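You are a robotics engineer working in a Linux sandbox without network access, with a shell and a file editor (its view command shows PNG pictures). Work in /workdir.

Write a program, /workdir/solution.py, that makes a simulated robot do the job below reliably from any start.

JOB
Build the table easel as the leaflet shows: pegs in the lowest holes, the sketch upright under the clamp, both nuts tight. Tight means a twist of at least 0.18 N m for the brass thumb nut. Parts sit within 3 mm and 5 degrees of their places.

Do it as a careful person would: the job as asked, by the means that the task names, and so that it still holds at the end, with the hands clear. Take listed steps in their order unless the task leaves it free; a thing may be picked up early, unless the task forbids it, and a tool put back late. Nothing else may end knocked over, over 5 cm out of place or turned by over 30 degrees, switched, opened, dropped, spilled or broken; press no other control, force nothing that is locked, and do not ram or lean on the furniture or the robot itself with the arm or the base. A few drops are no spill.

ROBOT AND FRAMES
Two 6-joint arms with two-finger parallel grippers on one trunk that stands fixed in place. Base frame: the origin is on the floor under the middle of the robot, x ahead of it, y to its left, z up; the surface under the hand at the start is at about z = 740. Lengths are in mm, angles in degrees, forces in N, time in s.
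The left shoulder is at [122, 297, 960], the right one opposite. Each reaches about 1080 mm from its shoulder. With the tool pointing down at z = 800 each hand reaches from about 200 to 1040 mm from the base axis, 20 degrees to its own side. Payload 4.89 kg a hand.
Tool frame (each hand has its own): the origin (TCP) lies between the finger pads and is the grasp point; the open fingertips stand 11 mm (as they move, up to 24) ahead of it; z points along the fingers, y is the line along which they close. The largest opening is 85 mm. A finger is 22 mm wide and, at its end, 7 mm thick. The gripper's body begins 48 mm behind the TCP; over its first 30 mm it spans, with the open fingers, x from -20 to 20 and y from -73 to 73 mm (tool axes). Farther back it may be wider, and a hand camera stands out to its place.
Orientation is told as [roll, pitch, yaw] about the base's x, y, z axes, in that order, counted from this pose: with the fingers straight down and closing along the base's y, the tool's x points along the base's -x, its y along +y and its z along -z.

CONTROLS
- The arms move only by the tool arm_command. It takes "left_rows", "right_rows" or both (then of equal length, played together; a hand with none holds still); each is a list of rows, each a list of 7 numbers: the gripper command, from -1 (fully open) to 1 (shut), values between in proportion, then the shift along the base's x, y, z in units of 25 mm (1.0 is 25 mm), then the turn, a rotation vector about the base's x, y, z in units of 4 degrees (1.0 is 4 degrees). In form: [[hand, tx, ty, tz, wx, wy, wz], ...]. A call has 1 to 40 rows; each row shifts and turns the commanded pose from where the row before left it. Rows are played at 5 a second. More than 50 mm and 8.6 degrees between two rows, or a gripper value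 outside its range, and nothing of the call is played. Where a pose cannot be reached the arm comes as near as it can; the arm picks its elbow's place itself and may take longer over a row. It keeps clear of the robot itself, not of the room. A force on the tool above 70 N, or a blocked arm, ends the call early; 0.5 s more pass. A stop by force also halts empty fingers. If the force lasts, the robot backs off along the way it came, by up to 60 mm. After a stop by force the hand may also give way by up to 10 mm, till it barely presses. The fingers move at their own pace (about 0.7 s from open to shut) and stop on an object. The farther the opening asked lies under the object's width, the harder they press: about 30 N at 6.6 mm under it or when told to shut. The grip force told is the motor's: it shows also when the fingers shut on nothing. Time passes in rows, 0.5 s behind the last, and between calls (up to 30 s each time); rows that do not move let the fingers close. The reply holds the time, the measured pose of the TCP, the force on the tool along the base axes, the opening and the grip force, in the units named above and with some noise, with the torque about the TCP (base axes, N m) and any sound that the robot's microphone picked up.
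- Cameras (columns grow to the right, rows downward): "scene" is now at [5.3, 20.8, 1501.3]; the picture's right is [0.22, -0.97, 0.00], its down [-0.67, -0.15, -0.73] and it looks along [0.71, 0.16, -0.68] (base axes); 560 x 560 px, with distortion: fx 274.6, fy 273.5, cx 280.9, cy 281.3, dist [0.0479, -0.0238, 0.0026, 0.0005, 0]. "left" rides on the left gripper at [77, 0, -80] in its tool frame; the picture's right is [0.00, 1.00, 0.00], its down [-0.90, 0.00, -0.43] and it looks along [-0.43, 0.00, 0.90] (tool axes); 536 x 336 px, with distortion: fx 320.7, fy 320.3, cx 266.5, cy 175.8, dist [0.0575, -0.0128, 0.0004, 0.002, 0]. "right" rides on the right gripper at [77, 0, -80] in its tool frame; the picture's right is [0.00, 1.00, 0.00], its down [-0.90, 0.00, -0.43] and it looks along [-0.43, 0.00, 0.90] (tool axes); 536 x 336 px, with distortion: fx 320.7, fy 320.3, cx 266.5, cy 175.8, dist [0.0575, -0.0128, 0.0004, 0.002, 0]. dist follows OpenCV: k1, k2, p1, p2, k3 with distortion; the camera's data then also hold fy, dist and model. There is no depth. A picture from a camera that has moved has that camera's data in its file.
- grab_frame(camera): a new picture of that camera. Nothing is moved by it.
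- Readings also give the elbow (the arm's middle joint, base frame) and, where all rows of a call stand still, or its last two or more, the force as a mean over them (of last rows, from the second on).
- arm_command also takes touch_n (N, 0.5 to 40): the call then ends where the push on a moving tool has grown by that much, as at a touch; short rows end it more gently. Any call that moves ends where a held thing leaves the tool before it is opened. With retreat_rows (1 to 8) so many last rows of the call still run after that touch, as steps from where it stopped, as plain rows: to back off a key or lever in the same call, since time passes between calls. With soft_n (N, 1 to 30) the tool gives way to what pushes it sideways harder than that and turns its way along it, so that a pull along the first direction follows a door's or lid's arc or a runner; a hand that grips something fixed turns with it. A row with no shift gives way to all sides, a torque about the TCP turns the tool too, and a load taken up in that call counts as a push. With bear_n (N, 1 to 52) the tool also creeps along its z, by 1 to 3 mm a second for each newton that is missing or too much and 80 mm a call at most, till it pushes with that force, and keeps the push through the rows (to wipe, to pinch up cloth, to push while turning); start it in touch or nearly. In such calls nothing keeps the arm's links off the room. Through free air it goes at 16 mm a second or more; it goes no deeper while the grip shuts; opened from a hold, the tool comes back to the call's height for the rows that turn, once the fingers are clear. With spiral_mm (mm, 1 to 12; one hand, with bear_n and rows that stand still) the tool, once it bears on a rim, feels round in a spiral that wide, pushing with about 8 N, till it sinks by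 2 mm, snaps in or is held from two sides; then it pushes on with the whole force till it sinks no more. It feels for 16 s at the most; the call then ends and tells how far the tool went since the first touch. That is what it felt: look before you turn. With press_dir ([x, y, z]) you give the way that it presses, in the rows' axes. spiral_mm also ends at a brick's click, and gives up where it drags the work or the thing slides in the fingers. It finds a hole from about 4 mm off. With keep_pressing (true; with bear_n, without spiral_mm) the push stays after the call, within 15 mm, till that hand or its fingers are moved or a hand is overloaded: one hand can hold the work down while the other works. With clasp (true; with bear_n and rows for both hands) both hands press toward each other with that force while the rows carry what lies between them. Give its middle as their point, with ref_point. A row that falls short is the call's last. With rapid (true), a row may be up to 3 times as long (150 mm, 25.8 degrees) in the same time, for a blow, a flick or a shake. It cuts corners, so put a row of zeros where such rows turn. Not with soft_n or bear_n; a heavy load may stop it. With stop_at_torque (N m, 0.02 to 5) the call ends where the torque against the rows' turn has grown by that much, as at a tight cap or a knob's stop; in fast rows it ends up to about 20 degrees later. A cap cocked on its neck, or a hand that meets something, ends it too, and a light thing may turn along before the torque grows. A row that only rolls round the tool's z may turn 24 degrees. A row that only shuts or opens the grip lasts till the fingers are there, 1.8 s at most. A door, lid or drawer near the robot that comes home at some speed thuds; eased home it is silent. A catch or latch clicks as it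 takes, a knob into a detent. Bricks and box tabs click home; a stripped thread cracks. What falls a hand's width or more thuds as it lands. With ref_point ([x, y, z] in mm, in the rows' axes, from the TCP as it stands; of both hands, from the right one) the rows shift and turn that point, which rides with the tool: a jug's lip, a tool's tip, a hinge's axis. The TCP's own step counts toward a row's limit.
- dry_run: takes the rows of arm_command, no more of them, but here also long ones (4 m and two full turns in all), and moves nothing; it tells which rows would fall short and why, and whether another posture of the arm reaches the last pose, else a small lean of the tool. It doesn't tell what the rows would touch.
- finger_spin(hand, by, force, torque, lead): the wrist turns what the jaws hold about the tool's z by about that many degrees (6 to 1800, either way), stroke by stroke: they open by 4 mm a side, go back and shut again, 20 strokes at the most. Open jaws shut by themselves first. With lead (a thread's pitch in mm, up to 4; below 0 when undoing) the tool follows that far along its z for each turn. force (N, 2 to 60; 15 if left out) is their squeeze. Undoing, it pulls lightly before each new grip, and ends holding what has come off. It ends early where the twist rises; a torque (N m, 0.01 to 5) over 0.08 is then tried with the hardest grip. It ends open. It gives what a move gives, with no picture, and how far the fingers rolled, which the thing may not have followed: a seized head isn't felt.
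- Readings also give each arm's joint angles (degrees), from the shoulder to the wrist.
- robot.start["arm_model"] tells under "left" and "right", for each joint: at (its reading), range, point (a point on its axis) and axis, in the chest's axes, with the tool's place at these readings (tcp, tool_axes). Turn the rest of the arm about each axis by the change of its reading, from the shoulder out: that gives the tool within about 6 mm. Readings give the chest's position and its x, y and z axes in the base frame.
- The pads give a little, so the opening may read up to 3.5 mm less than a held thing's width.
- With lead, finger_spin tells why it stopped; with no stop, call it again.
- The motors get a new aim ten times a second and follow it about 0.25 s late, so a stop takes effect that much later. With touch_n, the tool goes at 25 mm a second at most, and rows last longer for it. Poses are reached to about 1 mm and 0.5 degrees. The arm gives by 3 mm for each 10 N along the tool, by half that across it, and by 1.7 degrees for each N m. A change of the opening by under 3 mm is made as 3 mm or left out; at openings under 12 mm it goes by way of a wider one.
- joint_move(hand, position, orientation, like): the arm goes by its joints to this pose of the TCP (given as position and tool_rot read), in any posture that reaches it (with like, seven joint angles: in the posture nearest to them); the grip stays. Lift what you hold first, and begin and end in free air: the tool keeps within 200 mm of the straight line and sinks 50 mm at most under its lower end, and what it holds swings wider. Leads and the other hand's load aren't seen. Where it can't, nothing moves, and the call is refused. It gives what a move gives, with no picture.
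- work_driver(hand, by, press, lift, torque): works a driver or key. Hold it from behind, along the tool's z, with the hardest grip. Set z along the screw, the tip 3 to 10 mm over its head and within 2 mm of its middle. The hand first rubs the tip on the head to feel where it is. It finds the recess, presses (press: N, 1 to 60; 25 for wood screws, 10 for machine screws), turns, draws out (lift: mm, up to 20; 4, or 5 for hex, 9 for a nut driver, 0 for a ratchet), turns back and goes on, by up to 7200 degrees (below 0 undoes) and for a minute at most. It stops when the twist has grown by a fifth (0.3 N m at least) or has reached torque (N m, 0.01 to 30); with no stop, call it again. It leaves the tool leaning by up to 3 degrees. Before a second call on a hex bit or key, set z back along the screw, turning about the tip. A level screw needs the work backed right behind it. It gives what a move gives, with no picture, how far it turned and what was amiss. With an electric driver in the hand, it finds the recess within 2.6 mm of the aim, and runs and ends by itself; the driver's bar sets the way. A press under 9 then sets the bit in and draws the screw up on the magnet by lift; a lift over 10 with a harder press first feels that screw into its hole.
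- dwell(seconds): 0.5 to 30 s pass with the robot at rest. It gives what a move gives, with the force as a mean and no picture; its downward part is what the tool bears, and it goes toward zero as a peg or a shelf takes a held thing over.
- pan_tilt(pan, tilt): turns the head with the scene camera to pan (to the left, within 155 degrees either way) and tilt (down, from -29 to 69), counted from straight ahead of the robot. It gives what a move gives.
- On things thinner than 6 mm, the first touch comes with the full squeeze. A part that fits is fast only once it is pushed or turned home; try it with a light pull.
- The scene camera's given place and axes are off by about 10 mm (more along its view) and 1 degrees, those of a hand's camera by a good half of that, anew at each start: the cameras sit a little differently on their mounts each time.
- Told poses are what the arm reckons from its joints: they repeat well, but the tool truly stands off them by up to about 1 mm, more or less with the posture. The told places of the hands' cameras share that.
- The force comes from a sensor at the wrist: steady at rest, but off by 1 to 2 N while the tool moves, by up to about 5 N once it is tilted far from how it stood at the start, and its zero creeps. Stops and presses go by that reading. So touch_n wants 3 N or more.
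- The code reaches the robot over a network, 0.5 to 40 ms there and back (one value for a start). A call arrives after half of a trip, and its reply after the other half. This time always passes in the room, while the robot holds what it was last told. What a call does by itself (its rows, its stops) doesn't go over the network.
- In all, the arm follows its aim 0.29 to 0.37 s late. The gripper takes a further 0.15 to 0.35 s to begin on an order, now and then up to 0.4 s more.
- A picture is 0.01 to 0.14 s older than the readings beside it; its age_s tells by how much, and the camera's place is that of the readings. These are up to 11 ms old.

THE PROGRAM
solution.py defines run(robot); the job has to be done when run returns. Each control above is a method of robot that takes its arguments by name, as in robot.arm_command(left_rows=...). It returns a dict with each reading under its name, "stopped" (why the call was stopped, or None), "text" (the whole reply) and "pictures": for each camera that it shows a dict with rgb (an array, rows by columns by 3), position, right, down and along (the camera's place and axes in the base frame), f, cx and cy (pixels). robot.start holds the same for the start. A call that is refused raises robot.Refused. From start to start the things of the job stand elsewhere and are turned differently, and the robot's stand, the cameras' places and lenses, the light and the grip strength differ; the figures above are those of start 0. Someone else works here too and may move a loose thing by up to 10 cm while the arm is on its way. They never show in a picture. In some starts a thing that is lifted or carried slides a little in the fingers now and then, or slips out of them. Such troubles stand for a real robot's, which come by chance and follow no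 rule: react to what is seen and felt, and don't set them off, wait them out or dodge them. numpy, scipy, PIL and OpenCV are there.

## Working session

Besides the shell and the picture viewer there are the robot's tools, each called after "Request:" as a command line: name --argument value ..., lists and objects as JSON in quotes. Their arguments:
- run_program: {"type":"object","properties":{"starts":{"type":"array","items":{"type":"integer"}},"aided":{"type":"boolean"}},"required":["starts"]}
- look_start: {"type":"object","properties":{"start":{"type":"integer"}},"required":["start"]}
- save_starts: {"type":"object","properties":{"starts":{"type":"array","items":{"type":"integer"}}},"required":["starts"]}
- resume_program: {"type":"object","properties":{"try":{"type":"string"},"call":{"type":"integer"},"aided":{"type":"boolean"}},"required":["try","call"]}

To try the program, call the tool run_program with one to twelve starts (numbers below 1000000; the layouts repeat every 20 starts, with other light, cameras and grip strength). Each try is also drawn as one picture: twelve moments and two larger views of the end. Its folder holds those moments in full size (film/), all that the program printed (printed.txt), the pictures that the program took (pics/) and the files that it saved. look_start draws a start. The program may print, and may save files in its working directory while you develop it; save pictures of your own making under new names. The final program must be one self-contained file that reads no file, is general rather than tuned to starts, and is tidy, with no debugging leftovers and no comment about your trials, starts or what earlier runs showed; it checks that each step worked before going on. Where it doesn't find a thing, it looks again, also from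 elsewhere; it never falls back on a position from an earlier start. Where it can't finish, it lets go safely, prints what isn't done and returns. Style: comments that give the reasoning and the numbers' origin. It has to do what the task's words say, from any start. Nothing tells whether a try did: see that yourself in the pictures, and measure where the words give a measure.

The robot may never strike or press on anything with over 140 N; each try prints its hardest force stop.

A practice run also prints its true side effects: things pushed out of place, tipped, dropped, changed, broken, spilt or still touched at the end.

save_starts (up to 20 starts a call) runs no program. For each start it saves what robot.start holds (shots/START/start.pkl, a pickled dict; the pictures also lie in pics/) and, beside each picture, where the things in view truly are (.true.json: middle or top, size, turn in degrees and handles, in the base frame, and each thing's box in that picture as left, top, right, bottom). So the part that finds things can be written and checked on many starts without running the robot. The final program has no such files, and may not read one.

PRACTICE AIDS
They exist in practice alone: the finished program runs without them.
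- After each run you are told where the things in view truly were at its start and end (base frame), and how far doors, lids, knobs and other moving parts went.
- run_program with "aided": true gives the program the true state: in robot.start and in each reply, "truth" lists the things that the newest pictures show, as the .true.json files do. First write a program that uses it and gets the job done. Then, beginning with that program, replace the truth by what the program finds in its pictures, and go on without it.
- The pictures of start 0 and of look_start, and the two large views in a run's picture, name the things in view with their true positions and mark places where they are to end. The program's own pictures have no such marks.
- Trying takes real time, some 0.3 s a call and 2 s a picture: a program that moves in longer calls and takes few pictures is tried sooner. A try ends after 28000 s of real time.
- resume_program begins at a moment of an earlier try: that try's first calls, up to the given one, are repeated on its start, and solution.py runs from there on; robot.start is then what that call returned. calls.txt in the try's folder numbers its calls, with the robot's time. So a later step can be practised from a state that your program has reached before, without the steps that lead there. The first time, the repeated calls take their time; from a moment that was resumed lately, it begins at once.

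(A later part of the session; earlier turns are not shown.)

```bash
cd /workdir; cp dev/final_088.py solution.py; grep -v '#' runs/093*/log.txt | tail -n +2| cut -c8-260 | sort -s -k2,6; sed -n 262,420p dev/p9_job.py
```

```text
VAR 58 1.50 6 [17.5] c [ 681. -154.  761.] touch -1.96 0.50 borne -2.06 [ 0.22 -1.44  4.54] [0.18 0.18 0.03] shut 20.80 18.90 -1.86 4.96 / later 20.80 18.50 OK [-0.26 -0.72  2.52]
VAR 58 1.50 6 [17.5] c [ 682. -154.  761.] touch -2.06 0.20 borne -2.16 [0.56 0.25 4.64] [0.07 0.06 0.06] shut 20.10 3.60 -1.96 5.72 / later 20.10 3.20 OK [0.45 0.29 2.95]
VAR 58 1.50 6 [17.5] c [ 680. -154.  761.] touch -2.06 1.30 borne -2.16 [ 0.23 -0.15  5.27] [0.05 0.04 0.08] shut 19.50 4.10 -1.76 5.96 / later 19.50 3.70 OK [-0.19 -0.39  3.16]
VAR 58 1.50 6 [17.5] c [ 682. -154.  761.] touch -1.96 0.30 borne -2.06 [ 0.3  -0.08  4.61] [0.04 0.11 0.07] shut 19.10 3.80 -2.06 5.17 / later 19.10 4.00 OK [-0.97 -0.07  3.02]
VAR 58 1.50 6 [17.5] c [ 682. -154.  761.] touch -2.06 0.70 borne -2.26 [ 0.2  -0.38  5.25] [0.11 0.06 0.07] shut 19.10 6.00 -2.06 6.00 / later 19.10 5.00 OK [-0.65 -0.52  2.84]
VAR 58 1.50 6 [17] c [ 679. -153.  761.] touch -2.06 0.80 borne -2.16 [ 0.01 -0.47  5.07] [0.06 0.12 0.07] shut 20.80 18.70 -2.06 5.25 / later 20.80 18.80 OK [-0.51  0.03  2.79]
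VAR 58 1.50 6 [17] c [ 682. -155.  761.] touch -2.16 0.90 borne -2.26 [ 0.5  -0.63  4.84] [0.09 0.09 0.09] shut 20.10 5.00 -1.96 4.88 / later 20.10 5.10 OK [-0.9   0.16  2.41]
VAR 58 1.50 6 [17] c [ 681. -154.  761.] touch -2.26 0.70 borne -2.36 [-0.54 -0.89  5.18] [0.01 0.13 0.02] shut 19.50 6.00 -2.16 5.56 / later 19.50 5.40 OK [-0.05 -0.79  3.07]
VAR 58 1.50 6 [17] c [ 682. -155.  761.] touch -2.06 0.40 borne -2.16 [-0.45  0.08  4.72] [-0.03  0.11  0.06] shut 19.50 3.70 -2.06 5.07 / later 19.50 3.30 OK [-1.5  -0.26  2.64]
VAR 58 1.50 6 [17] c [ 681. -155.  761.] touch -2.06 0.50 borne -2.16 [-0.34  0.45  4.73] [-0.09  0.1   0.02] shut 19.10 4.10 -1.86 5.04 / later 19.10 4.70 OK [-0.83 -0.1   2.72]
VAR 64 1.50 6 [17] c [ 681. -156.  761.] touch -2.04 0.70 borne -2.14 [-0.43 -0.37  4.91] [ 0.04  0.07 -0.02] shut 20.50 4.50 -2.04 5.52 / later 20.50 4.30 OK [-1.46  0.03  3.03]
VAR 64 1.50 6 [17] c [ 680. -155.  761.] touch -1.94 0.90 borne -2.14 [0.6  0.11 5.04] [ 0.04  0.07 -0.03] shut 19.50 5.00 -1.94 5.40 / later 19.50 5.70 OK [-0.59 -0.23  2.84]
VAR 64 1.50 6 [17] c [ 681. -154.  761.] touch -1.84 0.80 borne -1.94 [ 0.22 -0.17  4.79] [0.01 0.09 0.07] shut 19.50 5.20 -1.74 5.40 / later 19.50 5.60 OK [-0.36  0.24  3.35]
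VAR 64 1.50 6 [17] c [ 681. -155.  761.] touch -1.94 1.30 borne -2.04 [-0.16  0.26  5.86] [-0.02 -0.01  0.07] shut 19.10 4.60 -1.94 5.88 / later 19.10 5.10 OK [-0.11 -0.36  2.83]
VAR 64 1.50 6 [17] c [ 682. -154.  761.] touch -2.24 1.30 borne -2.34 [0.48 0.37 5.77] [ 0.01 -0.06  0.07] shut 19.10 4.10 -2.24 5.97 / later 19.10 3.60 OK [ 0.25 -0.23  2.64]
                rolled = abs(way_in[0][2, 1]) if thing.kind == "peg" else 0
                if way_in[0][2, 2] > -0.3 or rolled > 0.6:
                    return -np.inf
                room = self.room_along(arm, way_in, obstacles, grip.width, close=True, enough=ENOUGH)
                if room >= ENOUGH:
                    way_out = [way_in[-1] @ shift(0, 0, -d) for d in (0, 20, fitting.retreat)]
                    room = min(room, self.room_along(arm, way_out, obstacles, grip.width + 12, close=True))
                return min(room, AMPLE) - AMPLE + self.ease(arm, way_in[0]) - 12 * rolled if room >= ENOUGH else -np.inf

            known = {}      # many pairs of grip and turn put the tool in the same pose
            for grip, way in itertools.product((g for g in grips(thing.kind) if g.builds), likenesses(thing.kind)):
                key = ((way @ grip.tool).round(3) + 0).tobytes()
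                if key not in known:
                    known[key] = merit(self.base.pose @ place @ way, grip)
                if known[key] - grip.cost > found.get((arm, grip), [-np.inf])[0]:
                    found[arm, grip] = Hold(known[key] - grip.cost, arm, grip, None, place @ way)
        return list(found.values())

    def best_way(self, kind, place):
        """The holds that can seat a part of that kind; and the best of them that can also
        take one where it lies, or None, with that part."""
        if not self.loose(kind):
            raise Trouble("no %s is in sight" % kind)
        among = self.seatings(self.loose(kind)[0], place)
        options = [(hold, thing) for thing in self.loose(kind) for hold in self.holds(thing, thing.pose, among)]
        return among, *max(options, key=lambda option: option[0].merit, default=(None, self.loose(kind)[0]))

    def rehearse(self, base_pose, skip=()):
        """Go through the steps in thought, with the base at that pose. Yields for each the
        room as it will then be and the result of best_way. The skipped things are left out."""
        stage = copy.copy(self)
        stage.base = Thing("base", base_pose)
        stage.things = [stage.base] + [t for t in self.things if t is not self.base and t not in skip]
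        for kind, place in STEPS:
            if stage.loose(kind):
                among, hold, thing = stage.best_way(kind, place)
                yield stage, among, hold, thing
                stage.things.remove(thing)
            stage.things.append(Thing(kind, base_pose @ place))
            stage.things[-1].place = place

    def base_spot(self):
        """Where to build: facing the robot and about 600 mm ahead, as the arms hardly reach
        the nuts beyond 700. Costs are in mm from there. Parts in the way can be laid aside;
        the block, the canvas and the leaflet stay where they are."""
        others = [(t, t.footprint()) for t in self.things if t is not self.base]
        wishes = [(shift(x, y, self.table) @ rz(yaw - 90), 0) for x in range(545, 730, 10)
                  for y in range(-220, 230, 10) for yaw in range(-30, 31, 10)] + [(self.base.pose, -60)]
        options = []
        for pose, cost in wishes:
            x, y, askew = pose[0, 3], pose[1, 3], abs(wrap(heading(pose[:3, 0]) + 90))
            cost += 0.5 * abs(x - 600) + 2 * max(x - 680, 0) + 0.2 * abs(y) + 0.5 * askew + 5 * max(askew - 30, 0)
            centre, size, angle = Thing("base", pose).footprint()
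            patch = centre, np.add(size, 0 if pose is self.base.pose else 30), angle
            in_way = [t for t, other in others if overlap(patch, other)]
            if inset(self.top, cv2.boxPoints((centre, size, angle))).min() > 3 and all(t.kind in LIGHT for t in in_way):
                options.append((cost + 40 * len(in_way), pose, in_way))
        best, tried = (np.inf, None, None), []
        for cost, pose, in_way in sorted(options, key=lambda option: option[0]):
            if cost >= best[0] or len(tried) == 14:
                break
            if all(distance + 2 * angle > 45 for distance, angle in (gap(pose, other) for other in tried)):
                tried.append(pose)
                # The pegs may push the base back by some 8 mm.
                for _, among, hold, thing in self.rehearse(pose @ shift(0, 8), in_way):
                    # A washer laid on the bare table is hard to take up again.
                    relaying = 150 if thing.kind == "washer" else 50
                    cost += 4 * max(-hold.merit - 6, 0) if hold else relaying if among else 1000
                    if cost >= best[0]:
                        break
                log("  spot", pose[:2, 3], round(heading(pose[:3, 0]) + 90), len(in_way), cost, thing.kind)  #DEV
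                best = min(best, (cost, pose, in_way), key=lambda option: option[0])
        if best[1] is None:
            raise Trouble("there is no room for the base")
        return best[1:]

    def place_base(self):
        pose, in_way = self.base_spot()
        for thing in in_way:
            if not self.shift_to(thing, self.free_spots(thing, [Thing("base", pose).footprint(40)])):
                raise Trouble("the %s cannot be laid aside" % thing.kind)
        if pose is not self.base.pose and not self.shift_to(self.base, [pose]):
            raise Trouble("the base cannot be moved")

    def prepare(self):
        """Move what the growing easel would bar from the hands, while it can still be had."""
        for stage, among, hold, thing in self.rehearse(self.base.pose):
            if hold is None and not stage.holds(thing, thing.pose):
                self.shift_to(thing, self.free_spots(thing, [self.base.footprint(40)]),
                              lambda spot: stage.holds(thing, spot, among))

    # -- Building -----------------------------------------------------------
    def relay(self, thing, among):
        """Lay a part down where one of those holds takes it. An overturned one is given a
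        quarter turn, or else laid where it can be given one. One that leans on something is
        at least taken into the open, where it comes to rest. True if it was moved."""
        def useful(spot):
            rests = quarter_turns(thing.kind, spot)
            holds = self.holds(thing, spot, None if rests else among)
            return any((rest @ hold.grip.tool)[2, 2] < -0.6 for hold in holds for rest in rests) if rests else holds

        turns = quarter_turns(thing.kind, thing.pose)
        wishes = (turns, useful), (turns, None), ([level(thing)], useful), (leaning(thing), None)
        return any(self.shift_to(thing, self.free_spots(thing, [self.base.footprint(40)], rests), wanted)
                   for rests, wanted in wishes if rests)

    def build(self, kind, place):
        """Fetch a part and seat it. One that no grip takes straight there is first laid
        down where one does, or freed of a neighbour."""
        if kind in self.doubted and self.missing(kind) and self.fallen_home(kind, place):
            return
        keep_off = [self.base.footprint(40)]
        for _ in range(6):
            among, hold, thing = self.best_way(kind, place)
            if hold:
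                self.take(thing, hold)
                return self.seat(hold.arm)
            if not among:
                break
            if any(self.relay(thing, among) for thing in self.loose(kind)):
                continue
            neighbours = [t for thing in self.loose(kind) if not self.holds(thing, thing.pose) for t in self.loose()
                          if t is not thing and t.kind in LIGHT and self.holds(thing, thing.pose, but=[t])]
            if not any(self.shift_to(t, self.free_spots(t, keep_off + [t.footprint(30)])) for t in neighbours):
                break
        raise Trouble("no hand can bring a %s to its place" % kind)

    def brace(self, arm, goal, tool):
        """Press the base down for the other hand, which has that pose in a peg's frame: a peg
        takes more force than the 6 N at which the base slides. With 48 N on the plate's front
        half, friction holds 40 N in line with the peg, and 20 N from the plate's far end."""
        fitting = FITTINGS["peg"]
        busy = [self.station(goal, tool, fitting), goal @ shift(0, 0, -15) @ tool,
                goal @ tool @ shift(0, 0, -fitting.retreat)]
        obstacles = self.obstacles(arm, [self.base], busy)
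        with_base = self.obstacles(arm, (), busy)
        peg_x = apply(inv(self.base.pose), busy[0][:3, 3])[0]
        points = [(x, y) for x in (-108, -75, -45, -15, 15, 45, 75, 108) for y in (-55, -35, -12)
                  if np.hypot(*RECESS[:2, 3] - (x, y)) > 32]
        ways = itertools.product(points, (15, 30, 42), range(0, 360, 30), range(0, 360, 45))
        arm.opening, tried = 0, 0
        for (x, y), lean, towards, roll in sorted(ways, key=lambda way: abs(way[0][0] - peg_x) + 2 * way[1]):
            tips = self.base.pose @ shift(x, y, PLATE + lean / 5)
            touch = tips @ rz(towards) @ ry(lean) @ rz(roll) @ shift(0, 0, 24) @ DOWN
            poses = [moved(touch, (0, 0, dz)) for dz in (10, 30, 50)]
            if self.room_along(arm, poses, obstacles, 0, enough=12) < 12 \
                    or self.room_along(arm, poses, with_base, 0) < 5:
                continue
            # While the hand presses, its aim lies some 22 mm under the plate's top.
            if not self.guard_allows(arm, [poses[-1], touch, moved(touch, (0, 0, -22))], busy):
                continue
            poses, tried = self.route(arm, poses[-1]), tried + 1
            if poses is None and tried < 12:
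                continue
            if poses is None or arm.play(poses):
                break
            log("  brace", round(peg_x), x, y, lean, towards, roll)  #DEV
            arm.way_out = arm.aim
            arm.line(moved(touch, (0, 0, 8)))
```

```bash
cd /workdir/dev; mkdir -p bak_088; cp p[0-9]_*.py bak_088/; cat ed.py; cat > e56.py <<'E'
from ed import sub
sub('p8_hands.py','''        # near their lower corners. On a flat top only the very corners get down to it.
''','''        # near their lower corners. On a flat top only the very corners get down to it; they
        # go 1.5 mm past its middle, so that it is not squeezed out at the front.
''')
sub('p8_hands.py','(shift(-5.8, 0, 1.3), 21, 58, 0, 9, True)','(shift(-7.3, 0, 1.3), 21, 58, 0, 9, True)')
sub('p8_hands.py','''    A grip that skims goes on down until the fingers touch what the thing lies on.
''','''    A grip that skims goes on down until the fingers bear on what the thing lies on.
''')
sub('p8_hands.py','''            arm.line(moved(target, (0, 0, -5)), 0.5, touch_n=3)
''','''            arm.line(moved(target, (0, 0, -5)), 0.5, touch_n=3)
            # The arm's give makes 5 N of this, which keeps the pads from riding over a 2 mm rim.
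            arm.line(moved(arm.aim, (0, 0, -1.8)), 1, rest=2)
''')
sub('p8_hands.py','arm.jaws(grip.width - 3 if grip.skims else 0)','arm.jaws(grip.width - 4 if grip.skims else 0)')
sub('p8_hands.py','''        if not -3.5 < arm.width - grip.width < (0.8 if grip.builds else 2.5) or arm.squeeze < 8:
''','''        if not -3.5 < arm.width - grip.width < (0.8 if grip.builds else 2.5) \\
                or arm.squeeze < (IDLE_SQUEEZE if grip.skims else 8):
''')
sub('p8_hands.py','or arm.squeeze < 3:','or arm.squeeze < IDLE_SQUEEZE:')
sub('p8_hands.py','''LAST_RESORT = 20.0''','''IDLE_SQUEEZE = 2.0  # half-open fingers with nothing between them read less than this, in N
LAST_RESORT = 20.0''')
E
python3 e56.py; diff bak_088/p8_hands.py p8_hands.py; cat offline.py | head -50; cat t_227.py | head -30; head -50 ../runs/088_start249/calls.txt | cut -c1-100
```

```text
def sub(f,old,new):
    s=open(f).read(); assert s.count(old)==1,(f,old,s.count(old)); open(f,'w').write(s.replace(old,new))
def between(f,a,b,new):
    s=open(f).read(); i=s.index(a); j=s.index(b,i) if b else len(s); open(f,'w').write(s[:i]+new+s[j:])
7a8
> IDLE_SQUEEZE = 2.0  # half-open fingers with nothing between them read less than this, in N
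18c19
<     A grip that skims goes on down until the fingers touch what the thing lies on.
---
>     A grip that skims goes on down until the fingers bear on what the thing lies on.
89c90,91
<         # near their lower corners. On a flat top only the very corners get down to it.
---
>         # near their lower corners. On a flat top only the very corners get down to it; they
>         # go 1.5 mm past its middle, so that it is not squeezed out at the front.
91c93
<                    (shift(-5.8, 0, 1.3), 21, 58, 0, 9, True)],
---
>                    (shift(-7.3, 0, 1.3), 21, 58, 0, 9, True)],
245a248,249
>             # The arm's give makes 5 N of this, which keeps the pads from riding over a 2 mm rim.
>             arm.line(moved(arm.aim, (0, 0, -1.8)), 1, rest=2)
251c255
<         arm.jaws(grip.width - 3 if grip.skims else 0)
---
>         arm.jaws(grip.width - 4 if grip.skims else 0)
253c257,258
<         if not -3.5 < arm.width - grip.width < (0.8 if grip.builds else 2.5) or arm.squeeze < 8:
---
>         if not -3.5 < arm.width - grip.width < (0.8 if grip.builds else 2.5) \
>                 or arm.squeeze < (IDLE_SQUEEZE if grip.skims else 8):
269c274
<         if arm.width < arm.hold.grip.width - 3.5 or arm.squeeze < 3:
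---
>         if arm.width < arm.hold.grip.width - 3.5 or arm.squeeze < IDLE_SQUEEZE:
import pickle,glob,sys,os
class FakeRobot:
    class Refused(Exception): pass
    def __init__(s,n=0): s.start=pickle.load(open(f'/workdir/shots/{n}/start.pkl','rb'))
def load(*extra):
    g={}
    src=''.join(open(p).read() for p in sorted(glob.glob('/workdir/dev/p[0-9]*_*.py')))
    for e in extra: src+='\n\n'+open('/workdir/dev/'+e).read()
    open('/tmp/all_%d.py'%os.getpid(),'w').write(src)
    exec(compile(src,'/tmp/all_%d.py'%os.getpid(),'exec'),g); return g
def views(g,s,W):
    out=[]
    for d in pickle.load(open(glob.glob(f'/workdir/runs/01[45]_start{s}/survey.pkl')[0],'rb')):
        a=W.arms[d['side']=='right']; a.pose,a.width=d['tool'],d['width']
        out.append(g['View'](dict(rgb=d['rgb'],f=d['f'][0],fy=d['f'][1],cx=d['c'][0],cy=d['c'][1],dist=d['dist']),a))
    return out
from vw import *
from mont import mont
import time
DEV['shots']=False
n=len(glob.glob('/workdir/runs/079_start227/v*.pkl')); ims=[]
for last in (25,42,n):
    vs=[load('079_start227',i) for i in range(last-4,last+1)]; W=vs[-1][0]; views=[v[2] for v in vs]
    sus=W.things[-1]; W.things=W.things[:-1]; place=shift(*sus.middle()[:2],W.table); t0=time.time()
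    m,pose=locate(views,'nut',[place],W.solids()); th=Thing('nut',pose)
    print(last,m,th.middle(),np.degrees(np.arccos(pose[2,2])),time.time()-t0)
    if last<50: ims+=[zoom(v,[th],th.middle(),35,4,W.solids()) for v in views]
mont(ims,'/workdir/m0.png',5,1)
1 1.5 s arm_command
2 4.6 s arm_command
3 6.3 s arm_command
4 6.4 s grab_frame
5 8.5 s arm_command
6 8.5 s grab_frame
7 11.4 s arm_command
8 11.5 s grab_frame
9 14.4 s arm_command
10 14.4 s grab_frame
11 16.3 s arm_command
12 16.4 s grab_frame
13 19.1 s arm_command
14 19.1 s grab_frame
15 22.0 s arm_command
16 23.8 s arm_command
17 23.8 s grab_frame
18 25.9 s arm_command
19 25.9 s grab_frame
20 28.9 s arm_command
21 28.9 s grab_frame
22 31.8 s arm_command
23 31.8 s grab_frame
24 33.7 s arm_command
25 33.8 s grab_frame
26 36.5 s arm_command
27 36.5 s grab_frame
28 43.4 s arm_command
29 45.1 s arm_command
30 45.2 s grab_frame
31 47.1 s arm_command
32 47.1 s grab_frame
33 50.0 s arm_command
34 50.0 s grab_frame
35 53.0 s arm_command
36 53.0 s grab_frame
37 54.9 s arm_command
38 54.9 s grab_frame
39 57.6 s arm_command
40 57.7 s grab_frame
41 61.0 s arm_command
42 62.7 s arm_command
43 62.7 s grab_frame
44 64.6 s arm_command
45 64.7 s grab_frame
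46 67.6 s arm_command
47 67.6 s grab_frame
48 70.5 s arm_command
49 70.6 s grab_frame
50 72.5 s arm_command
```

```bash
cd /workdir/dev; cat p7_sight.py
```

```text
# ---------------------------------------------------------------------------
# Finding things: by colour in a plan of the table, then exactly by their edges.
# ---------------------------------------------------------------------------
TEAL, GREY, WOOD, DARK, BRASS, FOUND, UNKNOWN = range(7)
# How far a resting thing's pose may be off, in mm and degrees. From afar, its height is better
# taken from what it lies on; close up, the arm's own error of up to 1 mm shows in it.
FROM_AFAR = (10, 10, 1e-3, 1e-3, 1e-3, 5)
CLOSE_UP = (10, 10, 0.7, 1e-3, 1e-3, 5)

# Kind: colour, the heights it may lie at, and the ways it can rest. The first of each is
# how the kit is laid out; the others count once the thing has fallen or is missed.
# Big things come first, as what they cover is left out of the search for the next.
LOOKS = {
    "base": (WOOD, [0], [shift()]),
    "leaflet": (GREY, [0], [shift()]),
    "canvas": (GREY, [8, 0], [shift(), rx(90), rx(-90)]),
    "block": (DARK, [0], [shift()]),
    "ledge": (WOOD, [0], [shift(), rx(173), rx(90), rx(-90), ry(90), ry(-90)]),
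    "clamp": (WOOD, [0], [shift(), FLIP, rx(90), rx(-90), ry(90), ry(-90)]),
    "upright": (WOOD, [0], [ry(90) @ rz(90), ry(90)]),
    "rail": (WOOD, [0], [shift(), rx(90), ry(90)]),
    "cup": (GREY, [0], [shift(), FLIP, ry(86.3)]),
    "nut": (BRASS, [20, 0], [shift(), FLIP, ry(90)]),
    "washer": (BRASS, [28, 20, 0], [shift()]),
    "peg": (DARK, [0, 20], [shift(), ry(90)]),
}


def colours(view):
    """Each pixel's colour class. Against the table top, the first two tints are about
    (0.32, 0) for white and steel, (0.52, -0.33) for beech, (0.56, -0.22) for walnut and
    (0.58, -0.8) for brass; beech is lighter than the table and walnut darker."""
    red, blue, light = np.moveaxis(view.tints() - view.arm.teal, 2, 0)
    bare = np.hypot(red, blue) < 0.1
    light = light - (np.median(light[bare]) if bare.mean() > 0.03 else 0)     # the exposure follows the view
    # Where red is overexposed, the other two tints have to tell what is not table.
    red = np.where((view.rgb[..., 0] > 250) & ((blue < -0.15) | (light > 0.25)), np.maximum(red, 0.4), red)
    warm = (red > 0.2) & (blue < -0.22 * red)
    return np.select([view.blind, warm & (blue < -0.55), warm & (light > -0.15), warm, red > 0.18],
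                     [UNKNOWN, BRASS, WOOD, DARK, GREY], TEAL).astype(np.uint8)


def share(traces):
    """The share of the edge points that have a step within a pixel."""
    return sum(t.worth[np.abs(t.miss) < 1].sum() for t in traces) / (sum(t.worth.sum() for t in traces) + 3)


def fit(views, things, pivot, sigma, screens=(), reaches=(8, 4, 2.5)):
    """The move, along and about the pivot's axes, that lays the things on their edges
    together, and the share of the edges that are then met."""
    def move(x):
        return pivot @ twist(x) @ inv(pivot)

    pairs = list(itertools.product(views, things))
    x, traces = adjust([(v, t.shape, [*screens, *(s for o in things if o is not t for s in o.solids())])
                        for v, t in pairs],
                       lambda x: [inv(v.pose) @ move(x) @ t.pose for v, t in pairs], sigma, reaches)
    return move(x), share(traces)


def sketch_seen(views, pose):
    """From -1 to 1: whether the canvas's front shows the yellow lemons over the blue band.
    Its edges look the same from all sides, so this tells its front and its top."""
    votes = []
    for view in views:
        if unit(apply(inv(pose), view.pose[:3, 3]))[1] < -0.2:
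            blue = view.tints()[..., 1] - view.arm.teal[1]
            for xs, z, low, high in (((-35, -20, 15, 30), 52, -9, -0.4), ((-80, -70, 70, 80), 9, 0.15, 9)):
                uv = view.project(apply(pose, [(x, -8, z) for x in xs]))
                votes += [low < blue[int(v), int(u)] < high for u, v in uv[view.shows(uv)]]
    return (2 * sum(votes) - len(votes)) / (len(votes) + 2)


def figure(kind, rest):
    """A resting thing from above: its pose under the middle of its biggest solid's top,
    and that top's length, width and height."""
    if kind == "leaflet":       # it slopes, so only the strip along its foot is at one height
        return shift(0, -20, 0), 425, 40, 10
    solids = placed(SHAPES[kind], rest)
    floor = min(corners(*s)[:, 2].min() for s in solids)
    points = corners(*max(solids, key=lambda s: round(np.prod(s[1]))))
    length, width = np.ptp(points[:, :2], axis=0)
    if kind in ROUND and abs(rest[2, 2]) > 0.9:     # from the inscribed square to one of equal area
        length = width = 1.26 * width
    return moved(rest, [*-points[:, :2].mean(0), -floor]), length, width, points[:, 2].max() - floor


def distinct(found, apart):
    """Of rows (score, place, ...), best first, those that lie apart from all better ones."""
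    kept = []
    for row in sorted(found, key=lambda row: -row[0]):
        if all(np.hypot(*(row[1] - other[1])[:2, 3]) > apart for other in kept):
            kept.append(row)
    return kept


def locate(views, kind, places, screens):
    """How a fallen thing lies over one of the places on the table: the share of its edges met,
    and its pose. It may lean on something, but needs 0.08 more of its edges to be believed so."""
    def trial(place, rest, leaning):
        under = figure(kind, rest)[0]
        sigma = (10, 10, 6, 12, 12, 12) if leaning else (10, 10, 0.7, 1e-3, 1e-3, 12)
        move, edges = fit(views, [Thing(kind, place @ under)], place, sigma, screens, (14, 8, 4, 2.5))
        pose = move @ place @ under
        middle = Thing(kind, pose).middle()
        buried = hidden(middle[None], middle + Z, screens)[0]
        sketch = sketch_seen(views, pose) if kind == "canvas" else 0
        return edges - 0.08 * leaning - buried + 0.2 * sketch, pose, move @ place, rest

    _, heights, rests = LOOKS[kind]
    found = [trial(place @ shift(0, 0, lift) @ rz(yaw), rest, False)
             for place, lift, rest in itertools.product(places, {0, 20, *heights}, rests)
             for yaw in range(0, 360, 180 if kind not in ROUND else 360 if abs(rest[2, 2]) > 0.9 else 30)]
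    found.sort(key=lambda row: -row[0])
    tilts = [shift()] + [turn(sign * np.array(v)) for sign in (-1, 1) for v in ((16, 0, 0), (0, 6, 0), (0, 14, 0))]
    found += [trial(level, tilt @ rest, True) for _, _, level, rest in found[:4] for tilt in tilts]
    if max(row[0] for row in found) < 0.72:     # a true fit meets more; it may stand steeply against a wall
        _, _, level, rest = found[0]
        if kind in ROUND:       # a washer is the same both ways up
            steep = [rz(yaw) @ ry(a) for yaw in range(0, 360, 30)
                     for a in ((30, 60) if kind == "washer" else (30, 60, 120, 150))]
        else:
            steep = [rz(yaw) @ tilt @ rest for yaw in (0, 180)
                     for tilt in (*map(rx, range(45, 360, 90)), ry(30), ry(-30))]
        found += [trial(level, way, True) for way in steep]
    return max(found, key=lambda row: row[0])[:2]


class Plan:
    """The table from above, pieced together from several views."""
    CELL = 2.0
    XS, YS = np.arange(300, 1260, CELL), np.arange(-760, 840, CELL)

    def __init__(self, views, table):
        self.views, self.table = views, table
        self.labels = [colours(v) for v in views]
        # The table top is the hull of the biggest teal patch; all beside it is left out.
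        patches, n = ndimage.label(ndimage.binary_opening(self.layer({TEAL: 1}, 0) > 0.5, iterations=3))
        if not n:
            raise Trouble("the table is not in view")
        cells = np.argwhere(patches == 1 + np.bincount(patches.ravel())[1:].argmax())
        self.top = cv2.convexHull(cells.astype(np.int32))[:, 0] * self.CELL + [self.XS[0], self.YS[0]]
        for view, label in zip(views, self.labels):
            hits = view.at_height(np.indices(label.shape[::-1]).T, table)
            label[(inset(self.top, hits[:, :2]) < 0).reshape(label.shape)] = UNKNOWN

    def layer(self, worth, height):
        """For each cell at that height, the mean worth of the colours that the views show;
        those worth None are left out."""
        worth = np.array([worth.get(colour, 0) for colour in range(UNKNOWN)] + [None], np.float32)
        coarse = [axis.reshape(-1, 8).mean(1) for axis in (self.XS, self.YS)]
        grid = np.stack(np.meshgrid(*coarse, self.table + height, indexing="ij"), -1).reshape(-1, 3)
        votes, seen = 0.0, 0.0
        for view, label in zip(self.views, self.labels):
            uv = view.project(grid).astype(np.float32).reshape(len(coarse[0]), -1, 2)
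            cells = cv2.remap(label, cv2.resize(uv, (len(self.YS), len(self.XS))), None, cv2.INTER_NEAREST,
                              borderValue=UNKNOWN)
            votes, seen = votes + np.nan_to_num(worth)[cells], seen + np.isfinite(worth)[cells]
        return (votes / (seen + 0.2)).astype(np.float32)

    def search(self, colour, length, width, height):
        """Up to four places where a patch of that colour and size stands out from a 6 mm band
        round it, each with a score that is 1 for a full patch on the bare table."""
        # What is found already may hide a thing, but for brass it is rather the ground under
        # it. Where brass mirrors the lamp, it is as pale as beech.
        others = {FOUND: -0.5, DARK: -0.5, WOOD: 0.25} if colour == BRASS else {FOUND: None}
        layer = self.layer({**others, TEAL: -0.5, colour: 0.5}, height)
        space = min(2 + 0.1 * width, 8)
        sizes = [tuple(int((s + 2 * g) / self.CELL) | 1 for s in (width, length)) for g in (0, space, space + 6)]
        areas = np.prod(sizes, axis=1).astype(np.float32)
        side = int(np.hypot(*layer.shape))
        peaks = []
        for yaw in np.arange(0, 180, 4) if length > 1.3 * width else [0]:
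            M = cv2.getRotationMatrix2D((layer.shape[1] / 2, layer.shape[0] / 2), -yaw, 1)
            M[:, 2] += (side - np.array(layer.shape[::-1])) / 2
            turned = cv2.warpAffine(layer, M, (side, side))
            inner, middle, outer = (cv2.boxFilter(turned, -1, s, normalize=False) for s in sizes)
            scores = inner / areas[0] - (outer - middle) / (areas[2] - areas[1])
            for _ in range(4):
                _, score, _, at = cv2.minMaxLoc(scores)
                cv2.circle(scores, at, sizes[1][0], -1, -1)
                j, i = cv2.invertAffineTransform(M) @ [*at, 1]
                place = shift(self.XS[0] + i * self.CELL, self.YS[0] + j * self.CELL, self.table) @ rz(yaw)
                peaks.append((score, place))
        least = max(0.12, 0.75 * max(score for score, _ in peaks))
        return distinct([peak for peak in peaks if peak[0] > least], 0.5 * length)[:4]

    def candidates(self, kind, anywhere):
        """Likely poses of a thing: the patch's score and place, and the pose under it."""
        colour, heights, rests = LOOKS[kind]
        for lift, rest in itertools.product(*([heights, rests] if anywhere else [heights[:1], rests[:1]])):
            under, length, width, height = figure(kind, rest)
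            for score, place in self.search(colour, length, width, lift + height):
                for yaw in (0, 180) if length > 1.3 * width else [0]:
                    yield score, place @ rz(yaw) @ shift(0, 0, lift), under

    def find(self, kind, screens, anywhere=False):
        """Where a thing may be, best first: a merit from 0 to 1, the place, and its pose there."""
        found = []
        for score, place, under in self.candidates(kind, anywhere):
            move, edges = fit(self.views, [Thing(kind, place @ under)], place, FROM_AFAR, screens)
            place = move @ place
            sketch = sketch_seen(self.views, place @ under) if kind == "canvas" else 0
            found.append((np.sqrt(score * edges) + 0.2 * sketch, place, place @ under))
        return distinct(found, 40)

    def brass(self, pose):
        """How much of a 12 mm square, 6 mm over the pose, shows brass."""
        i, j = ((pose[:2, 3] - [self.XS[0], self.YS[0]]) / self.CELL).astype(int)
        return self.layer({BRASS: 1, FOUND: None}, pose[2, 3] + 6 - self.table)[i - 3:i + 4, j - 3:j + 4].mean()

    def strike_out(self, thing):
        """Leave out of further searches what a found thing covers, but for what lies on the
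        block or on the front of the base."""
        for view, label in zip(self.views, self.labels):
            own = view.covered(thing.solids(), 3)
            if thing.kind == "block":
                own &= label == DARK
            if thing.kind == "base":
                own &= (label == WOOD) | ~view.covered([(thing.pose @ shift(0, -36, PLATE), (116, 40, 1))], 0)
            label[own] = FOUND


def inset(polygon, points):
    """How far each point lies inside a convex polygon that runs anticlockwise."""
    inward = unit(np.roll(polygon, -1, 0) - polygon)[:, ::-1] * [-1, 1]
    return (points @ inward.T - (polygon * inward).sum(1)).min(1)


def calibrate(arm, views, base, screens=()):
    """Measure the camera's mount and the base's pose together from views of the base, and
    in a second round also from the finger pads, which tie the camera to the TCP. Each view
    may be off by the arm's own error: 0.5 mm and 0.1 degrees. Returns the base's pose and
    the share of its edges that were met."""
    pads = [(copy.copy(v), pad_shape(v.width), ()) for v in views]
    for view, _, _ in pads:
        view.blind = np.zeros_like(view.blind)

    def base_at(x):
        return base @ shift(*x[6:9]) @ rz(x[9])

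    def poses(x):
        camera = arm.mount @ twist(x[:6])
        return [inv(v.tool @ twist(slip) @ camera) @ base_at(x)
                for v, slip in zip(views, x[10:].reshape(-1, 6))] + [inv(camera)] * len(pads)

    def by_pads(mount):
        x, traces = adjust(pads, lambda x: [inv(moved(mount, x))] * len(pads), [3, 3, 3], (6, 3, 2.5))
        return share(traces), moved(mount, x)

    sigma = [5, 5, 8, 0.8, 0.8, 0.8, 10, 10, 1.5, 3] + [0.5, 0.5, 0.5, 0.1, 0.1, 0.1] * len(views)
    for more, reaches in (([], (20, 14, 8, 4, 2.5)), (pads, (5, 2.5, 2.5))):
        if more:    # a pad has parallel edges 1 mm apart, so its fit starts from several sides
            starts = [moved(arm.mount, step) for step in itertools.product((-2, 2), (0,), (-3, 0, 3))]
            arm.mount = max(map(by_pads, starts), key=lambda found: found[0])[1]
            for view in views:
                view.hang()
        x, traces = adjust([(v, SHAPES["base"], screens) for v in views] + more, poses, sigma, reaches)
        base, arm.mount = base_at(x), arm.mount @ twist(x[:6])
        for view in views:
            view.hang()
    log("  pads", share(traces[len(views):]))  #DEV
    return base, share(traces[:len(views)])
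```

```bash
cd /workdir/dev; cat > z_flat.py <<'E'
_seat=Job.seat
def seat(self,arm):
    n=len(self.built(['washer']))
    if arm.load.kind=='washer' and not DEV.get(('flat',n)):
        DEV['flat',n]=1; th=arm.load; src=arm.hold.source
        if n==1: p=apply(self.loose('block')[0].pose,(-42,-15,20)); spot=moved(src,p-src[:3,3])
        else: spot=next(s for s in self.free_spots(Thing('washer',src),[self.base.footprint(60)]) if self.holds(th,moved(s,(0,0,8)),[arm.hold],setting=True))
        self.travel(arm,moved(spot@inv(th.held),(0,0,50))); arm.way_out=arm.aim; arm.line(moved(spot@inv(th.held),(0,0,13 if n else 8)),8); arm.jaws(30); arm.lost=True
        log('FORCED DROP',spot[:3,3]); raise Trouble('forced drop')
    r=_seat(self,arm)
    if n or DEV.get(('flat',0)): log('WASHERS',[(t['centre'],t['tilt']) for t in arm.robot.grab_frame(camera=arm.side).get('truth',[]) if 'washer' in t['name']])
    return r
Job.seat=seat
E
python3 build.py stop=14 z_flat.py
```

```text
2526 lines
```

Request:
run_program --starts '[249,252,254,258]' --aided true

```text
start 249: the program ran to its end; ended at 1217 s after 676 calls; force stops 0; side effects: none; picture: runs/094_start249/film.png
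truly, at the start (base frame, mm): easel base middle [631.0, 122.0, 770.0], turned -179.0 degrees; canvas ledge middle [907.0, 143.0, 749.0], turned 162.0 degrees; sketched canvas middle [904.0, -28.0, 811.0], turned -100.0 degrees; canvas clamp middle [737.0, 431.0, 749.0], turned -78.0 degrees; top rail middle [846.0, 450.0, 746.0], turned -82.0 degrees; steel water cup middle [543.0, -47.0, 765.0], turned 104.0 degrees; easel upright middle [532.0, 382.0, 748.0], turned 5.0 degrees; ledge peg middle [534.0, 13.0, 764.0], turned 11.0 degrees; brass washer middle [633.0, -59.0, 769.0], turned -89.0 degrees; easel upright middle [656.0, 430.0, 748.0], turned 2.0 degrees; ledge peg middle [790.0, -22.0, 764.0], turned 148.0 degrees; brass washer middle [634.0, -114.0, 769.0], turned -89.0 degrees; brass thumb nut middle [631.0, -189.0, 767.0], turned -89.0 degrees; brass thumb nut middle [687.0, -188.0, 767.0], turned -89.0 degrees; small parts block middle [658.0, -128.0, 754.0], turned -89.0 degrees
truly, at the end (base frame, mm): easel base middle [605.0, 130.0, 770.0], turned -70.0 degrees; canvas ledge middle [633.0, 140.0, 845.0], turned -70.0 degrees; sketched canvas middle [638.0, 141.0, 912.0], turned -70.0 degrees; canvas clamp middle [657.0, 148.0, 976.0], turned -70.0 degrees; top rail middle [669.0, 153.0, 999.0], turned 110.0 degrees; steel water cup middle [543.0, -47.0, 765.0], turned 104.0 degrees; easel upright middle [670.0, 90.0, 888.0], turned -70.0 degrees; ledge peg middle [602.0, 193.0, 831.0], turned -112.0 degrees; brass washer middle [692.0, 97.0, 1005.0], turned -61.0 degrees; easel upright middle [628.0, 202.0, 888.0], turned -70.0 degrees; ledge peg middle [644.0, 80.0, 831.0], turned -56.0 degrees; brass washer middle [650.0, 210.0, 1005.0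], turned -158.0 degrees; brass thumb nut middle [631.0, -189.0, 767.0], turned -89.0 degrees; brass thumb nut middle [687.0, -188.0, 767.0], turned -89.0 degrees; small parts block middle [658.0, -128.0, 754.0], turned -89.0 degrees; canvas holder middle [905.0, -28.0, 755.0], turned -100.0 degrees
While fitting the peg: no peg is in sight.
While fitting the ledge: the ledge has slipped out of the fingers.
While fitting the ledge: the ledge has slipped out of the fingers.
While fitting the washer: forced drop.
While fitting the washer: forced drop.

start 252: the program ran to its end; ended at 772 s after 478 calls; force stops 0; side effects: none; picture: runs/094_start252/film.png
truly, at the start (base frame, mm): easel base middle [748.0, 18.0, 770.0], turned 7.0 degrees; canvas ledge middle [592.0, 332.0, 749.0], turned -90.0 degrees; sketched canvas middle [746.0, -218.0, 811.0], turned -104.0 degrees; canvas clamp middle [673.0, 224.0, 749.0], turned -90.0 degrees; top rail middle [743.0, 278.0, 746.0], turned -96.0 degrees; steel water cup middle [557.0, 82.0, 765.0], turned -164.0 degrees; easel upright middle [450.0, 277.0, 748.0], turned -16.0 degrees; ledge peg middle [500.0, -10.0, 764.0], turned 25.0 degrees; brass washer middle [559.0, -226.0, 769.0], turned -98.0 degrees; easel upright middle [526.0, 324.0, 748.0], turned 0.0 degrees; ledge peg middle [431.0, -156.0, 764.0], turned 61.0 degrees; brass washer middle [551.0, -281.0, 769.0], turned -98.0 degrees; brass thumb nut middle [537.0, -354.0, 767.0], turned -98.0 degrees; brass thumb nut middle [593.0, -362.0, 767.0], turned -98.0 degrees; small parts block middle [573.0, -299.0, 754.0], turned -98.0 degrees; canvas holder middle [746.0, -218.0, 755.0], turned -104.0 degrees
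truly, at the end (base frame, mm): easel base middle [625.0, -40.0, 770.0], turned -120.0 degrees; canvas ledge middle [651.0, -54.0, 845.0], turned -120.0 degrees; sketched canvas middle [655.0, -58.0, 912.0], turned -120.0 degrees; canvas clamp middle [673.0, -68.0, 976.0], turned -120.0 degrees; top rail middle [685.0, -74.0, 998.0], turned -120.0 degrees; steel water cup middle [557.0, 82.0, 765.0], turned -164.0 degrees; easel upright middle [635.0, -115.0, 888.0], turned -120.0 degrees; ledge peg middle [671.0, 2.0, 831.0], turned -121.0 degrees; brass washer middle [656.0, -127.0, 1005.0], turned 128.0 degrees; easel upright middle [695.0, -11.0, 888.0], turned -120.0 degrees; ledge peg middle [611.0, -102.0, 831.0], turned 66.0 degrees; brass washer middle [716.0, -23.0, 1005.0], turned 127.0 degrees; brass thumb nut middle [537.0, -354.0, 767.0], turned -98.0 degrees; brass thumb nut middle [593.0, -362.0, 767.0], turned -98.0 degrees; canvas holder middle [746.0, -218.0, 755.0], turned -104.0 degrees; small parts block middle [573.0, -299.0, 754.0], turned -98.0 degrees
While fitting the washer: forced drop.
While fitting the washer: forced drop.

start 254: the program ran to its end; ended at 764 s after 490 calls; force stops 0; side effects: none; picture: runs/094_start254/film.png
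truly, at the start (base frame, mm): easel base middle [650.0, 87.0, 770.0], turned -92.0 degrees; canvas ledge middle [590.0, 346.0, 749.0], turned -88.0 degrees; sketched canvas middle [666.0, -290.0, 811.0], turned -109.0 degrees; canvas clamp middle [675.0, 341.0, 749.0], turned -100.0 degrees; top rail middle [761.0, 340.0, 746.0], turned -96.0 degrees; steel water cup middle [472.0, 29.0, 765.0], turned -60.0 degrees; easel upright middle [452.0, 242.0, 748.0], turned 11.0 degrees; ledge peg middle [813.0, -24.0, 764.0], turned -92.0 degrees; easel upright middle [526.0, 317.0, 748.0], turned -3.0 degrees; ledge peg middle [866.0, -50.0, 764.0], turned 180.0 degrees; brass thumb nut middle [489.0, -351.0, 767.0], turned -93.0 degrees; brass thumb nut middle [545.0, -354.0, 767.0], turned -93.0 degrees; canvas holder middle [666.0, -290.0, 755.0], turned -109.0 degrees; small parts block middle [520.0, -293.0, 754.0], turned -93.0 degrees; easel leaflet middle [916.0, 231.0, 873.0], turned -95.0 degrees
truly, at the end (base frame, mm): easel base middle [606.0, -50.0, 770.0], turned -90.0 degrees; canvas ledge middle [636.0, -50.0, 845.0], turned -90.0 degrees; sketched canvas middle [641.0, -49.0, 912.0], turned -90.0 degrees; canvas clamp middle [662.0, -49.0, 976.0], turned -90.0 degrees; top rail middle [676.0, -49.0, 998.0], turned -90.0 degrees; steel water cup middle [472.0, 29.0, 765.0], turned -60.0 degrees; easel upright middle [653.0, -109.0, 888.0], turned -90.0 degrees; ledge peg middle [625.0, 10.0, 831.0], turned 105.0 degrees; brass washer middle [676.0, -109.0, 1005.0], turned -55.0 degrees; easel upright middle [652.0, 10.0, 888.0], turned -90.0 degrees; brass washer middle [676.0, 11.0, 1005.0], turned 175.0 degrees; brass thumb nut middle [489.0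, -351.0, 767.0], turned -93.0 degrees; brass thumb nut middle [545.0, -354.0, 767.0], turned -93.0 degrees; canvas holder middle [668.0, -291.0, 755.0], turned -109.0 degrees; small parts block middle [520.0, -293.0, 754.0], turned -93.0 degrees; easel leaflet middle [918.0, 232.0, 873.0], turned -95.0 degrees
While fitting the washer: forced drop.
While fitting the washer: forced drop.

start 258: the program ran to its end; ended at 1021 s after 626 calls; force stops 0; side effects: none; picture: runs/094_start258/film.png
truly, at the start (base frame, mm): easel base middle [787.0, 67.0, 770.0], turned 5.0 degrees; canvas ledge middle [696.0, 429.0, 749.0], turned -97.0 degrees; sketched canvas middle [826.0, -137.0, 811.0], turned -80.0 degrees; canvas clamp middle [782.0, 408.0, 749.0], turned -88.0 degrees; top rail middle [850.0, 396.0, 746.0], turned -89.0 degrees; steel water cup middle [540.0, -180.0, 765.0], turned -5.0 degrees; easel upright middle [528.0, 339.0, 748.0], turned 1.0 degrees; ledge peg middle [571.0, 32.0, 764.0], turned 144.0 degrees; brass washer middle [672.0, -128.0, 769.0], turned -101.0 degrees; easel upright middle [593.0, 429.0, 748.0], turned 0.0 degrees; ledge peg middle [662.0, 272.0, 764.0], turned 9.0 degrees; brass washer middle [661.0, -182.0, 769.0], turned -101.0 degrees; brass thumb nut middle [643.0, -255.0, 767.0], turned -101.0 degrees; brass thumb nut middle [698.0, -265.0, 767.0], turned -101.0 degrees; small parts block middle [682.0, -201.0, 754.0], turned -101.0 degrees; canvas holder middle [826.0, -137.0, 755.0], turned -80.0 degrees
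truly, at the end (base frame, mm): easel base middle [595.0, 80.0, 770.0], turned -80.0 degrees; canvas ledge middle [624.0, 84.0, 846.0], turned -80.0 degrees; sketched canvas middle [629.0, 85.0, 912.0], turned -80.0 degrees; canvas clamp middle [649.0, 89.0, 976.0], turned -80.0 degrees; top rail middle [663.0, 92.0, 998.0], turned -80.0 degrees; steel water cup middle [540.0, -180.0, 765.0], turned -5.0 degrees; easel upright middle [631.0, 147.0, 888.0], turned -80.0 degrees; ledge peg middle [624.0, 24.0, 831.0], turned -68.0 degrees; brass washer middle [675.0, 32.0, 1005.0], turned -73.0 degrees; easel upright middle [651.0, 28.0, 888.0], turned -80.0 degrees; ledge peg middle [603.0, 142.0, 831.0], turned -133.0 degrees; brass washer middle [654.0, 151.0, 1005.0], turned -31.0 degrees; brass thumb nut middle [644.0, -255.0, 767.0], turned -101.0 degrees; brass thumb nut middle [699.0, -266.0, 767.0], turned -101.0 degrees; small parts block middle [682.0, -202.0, 754.0], turned -101.0 degrees; canvas holder middle [826.0, -137.0, 755.0], turned -80.0 degrees
While setting the base: the base has slipped out of the fingers.
While fitting the rail: the rail has slipped out of the fingers.
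While fitting the washer: forced drop.
While fitting the washer: the washer has slipped out of the fingers.
While fitting the washer: forced drop.
```

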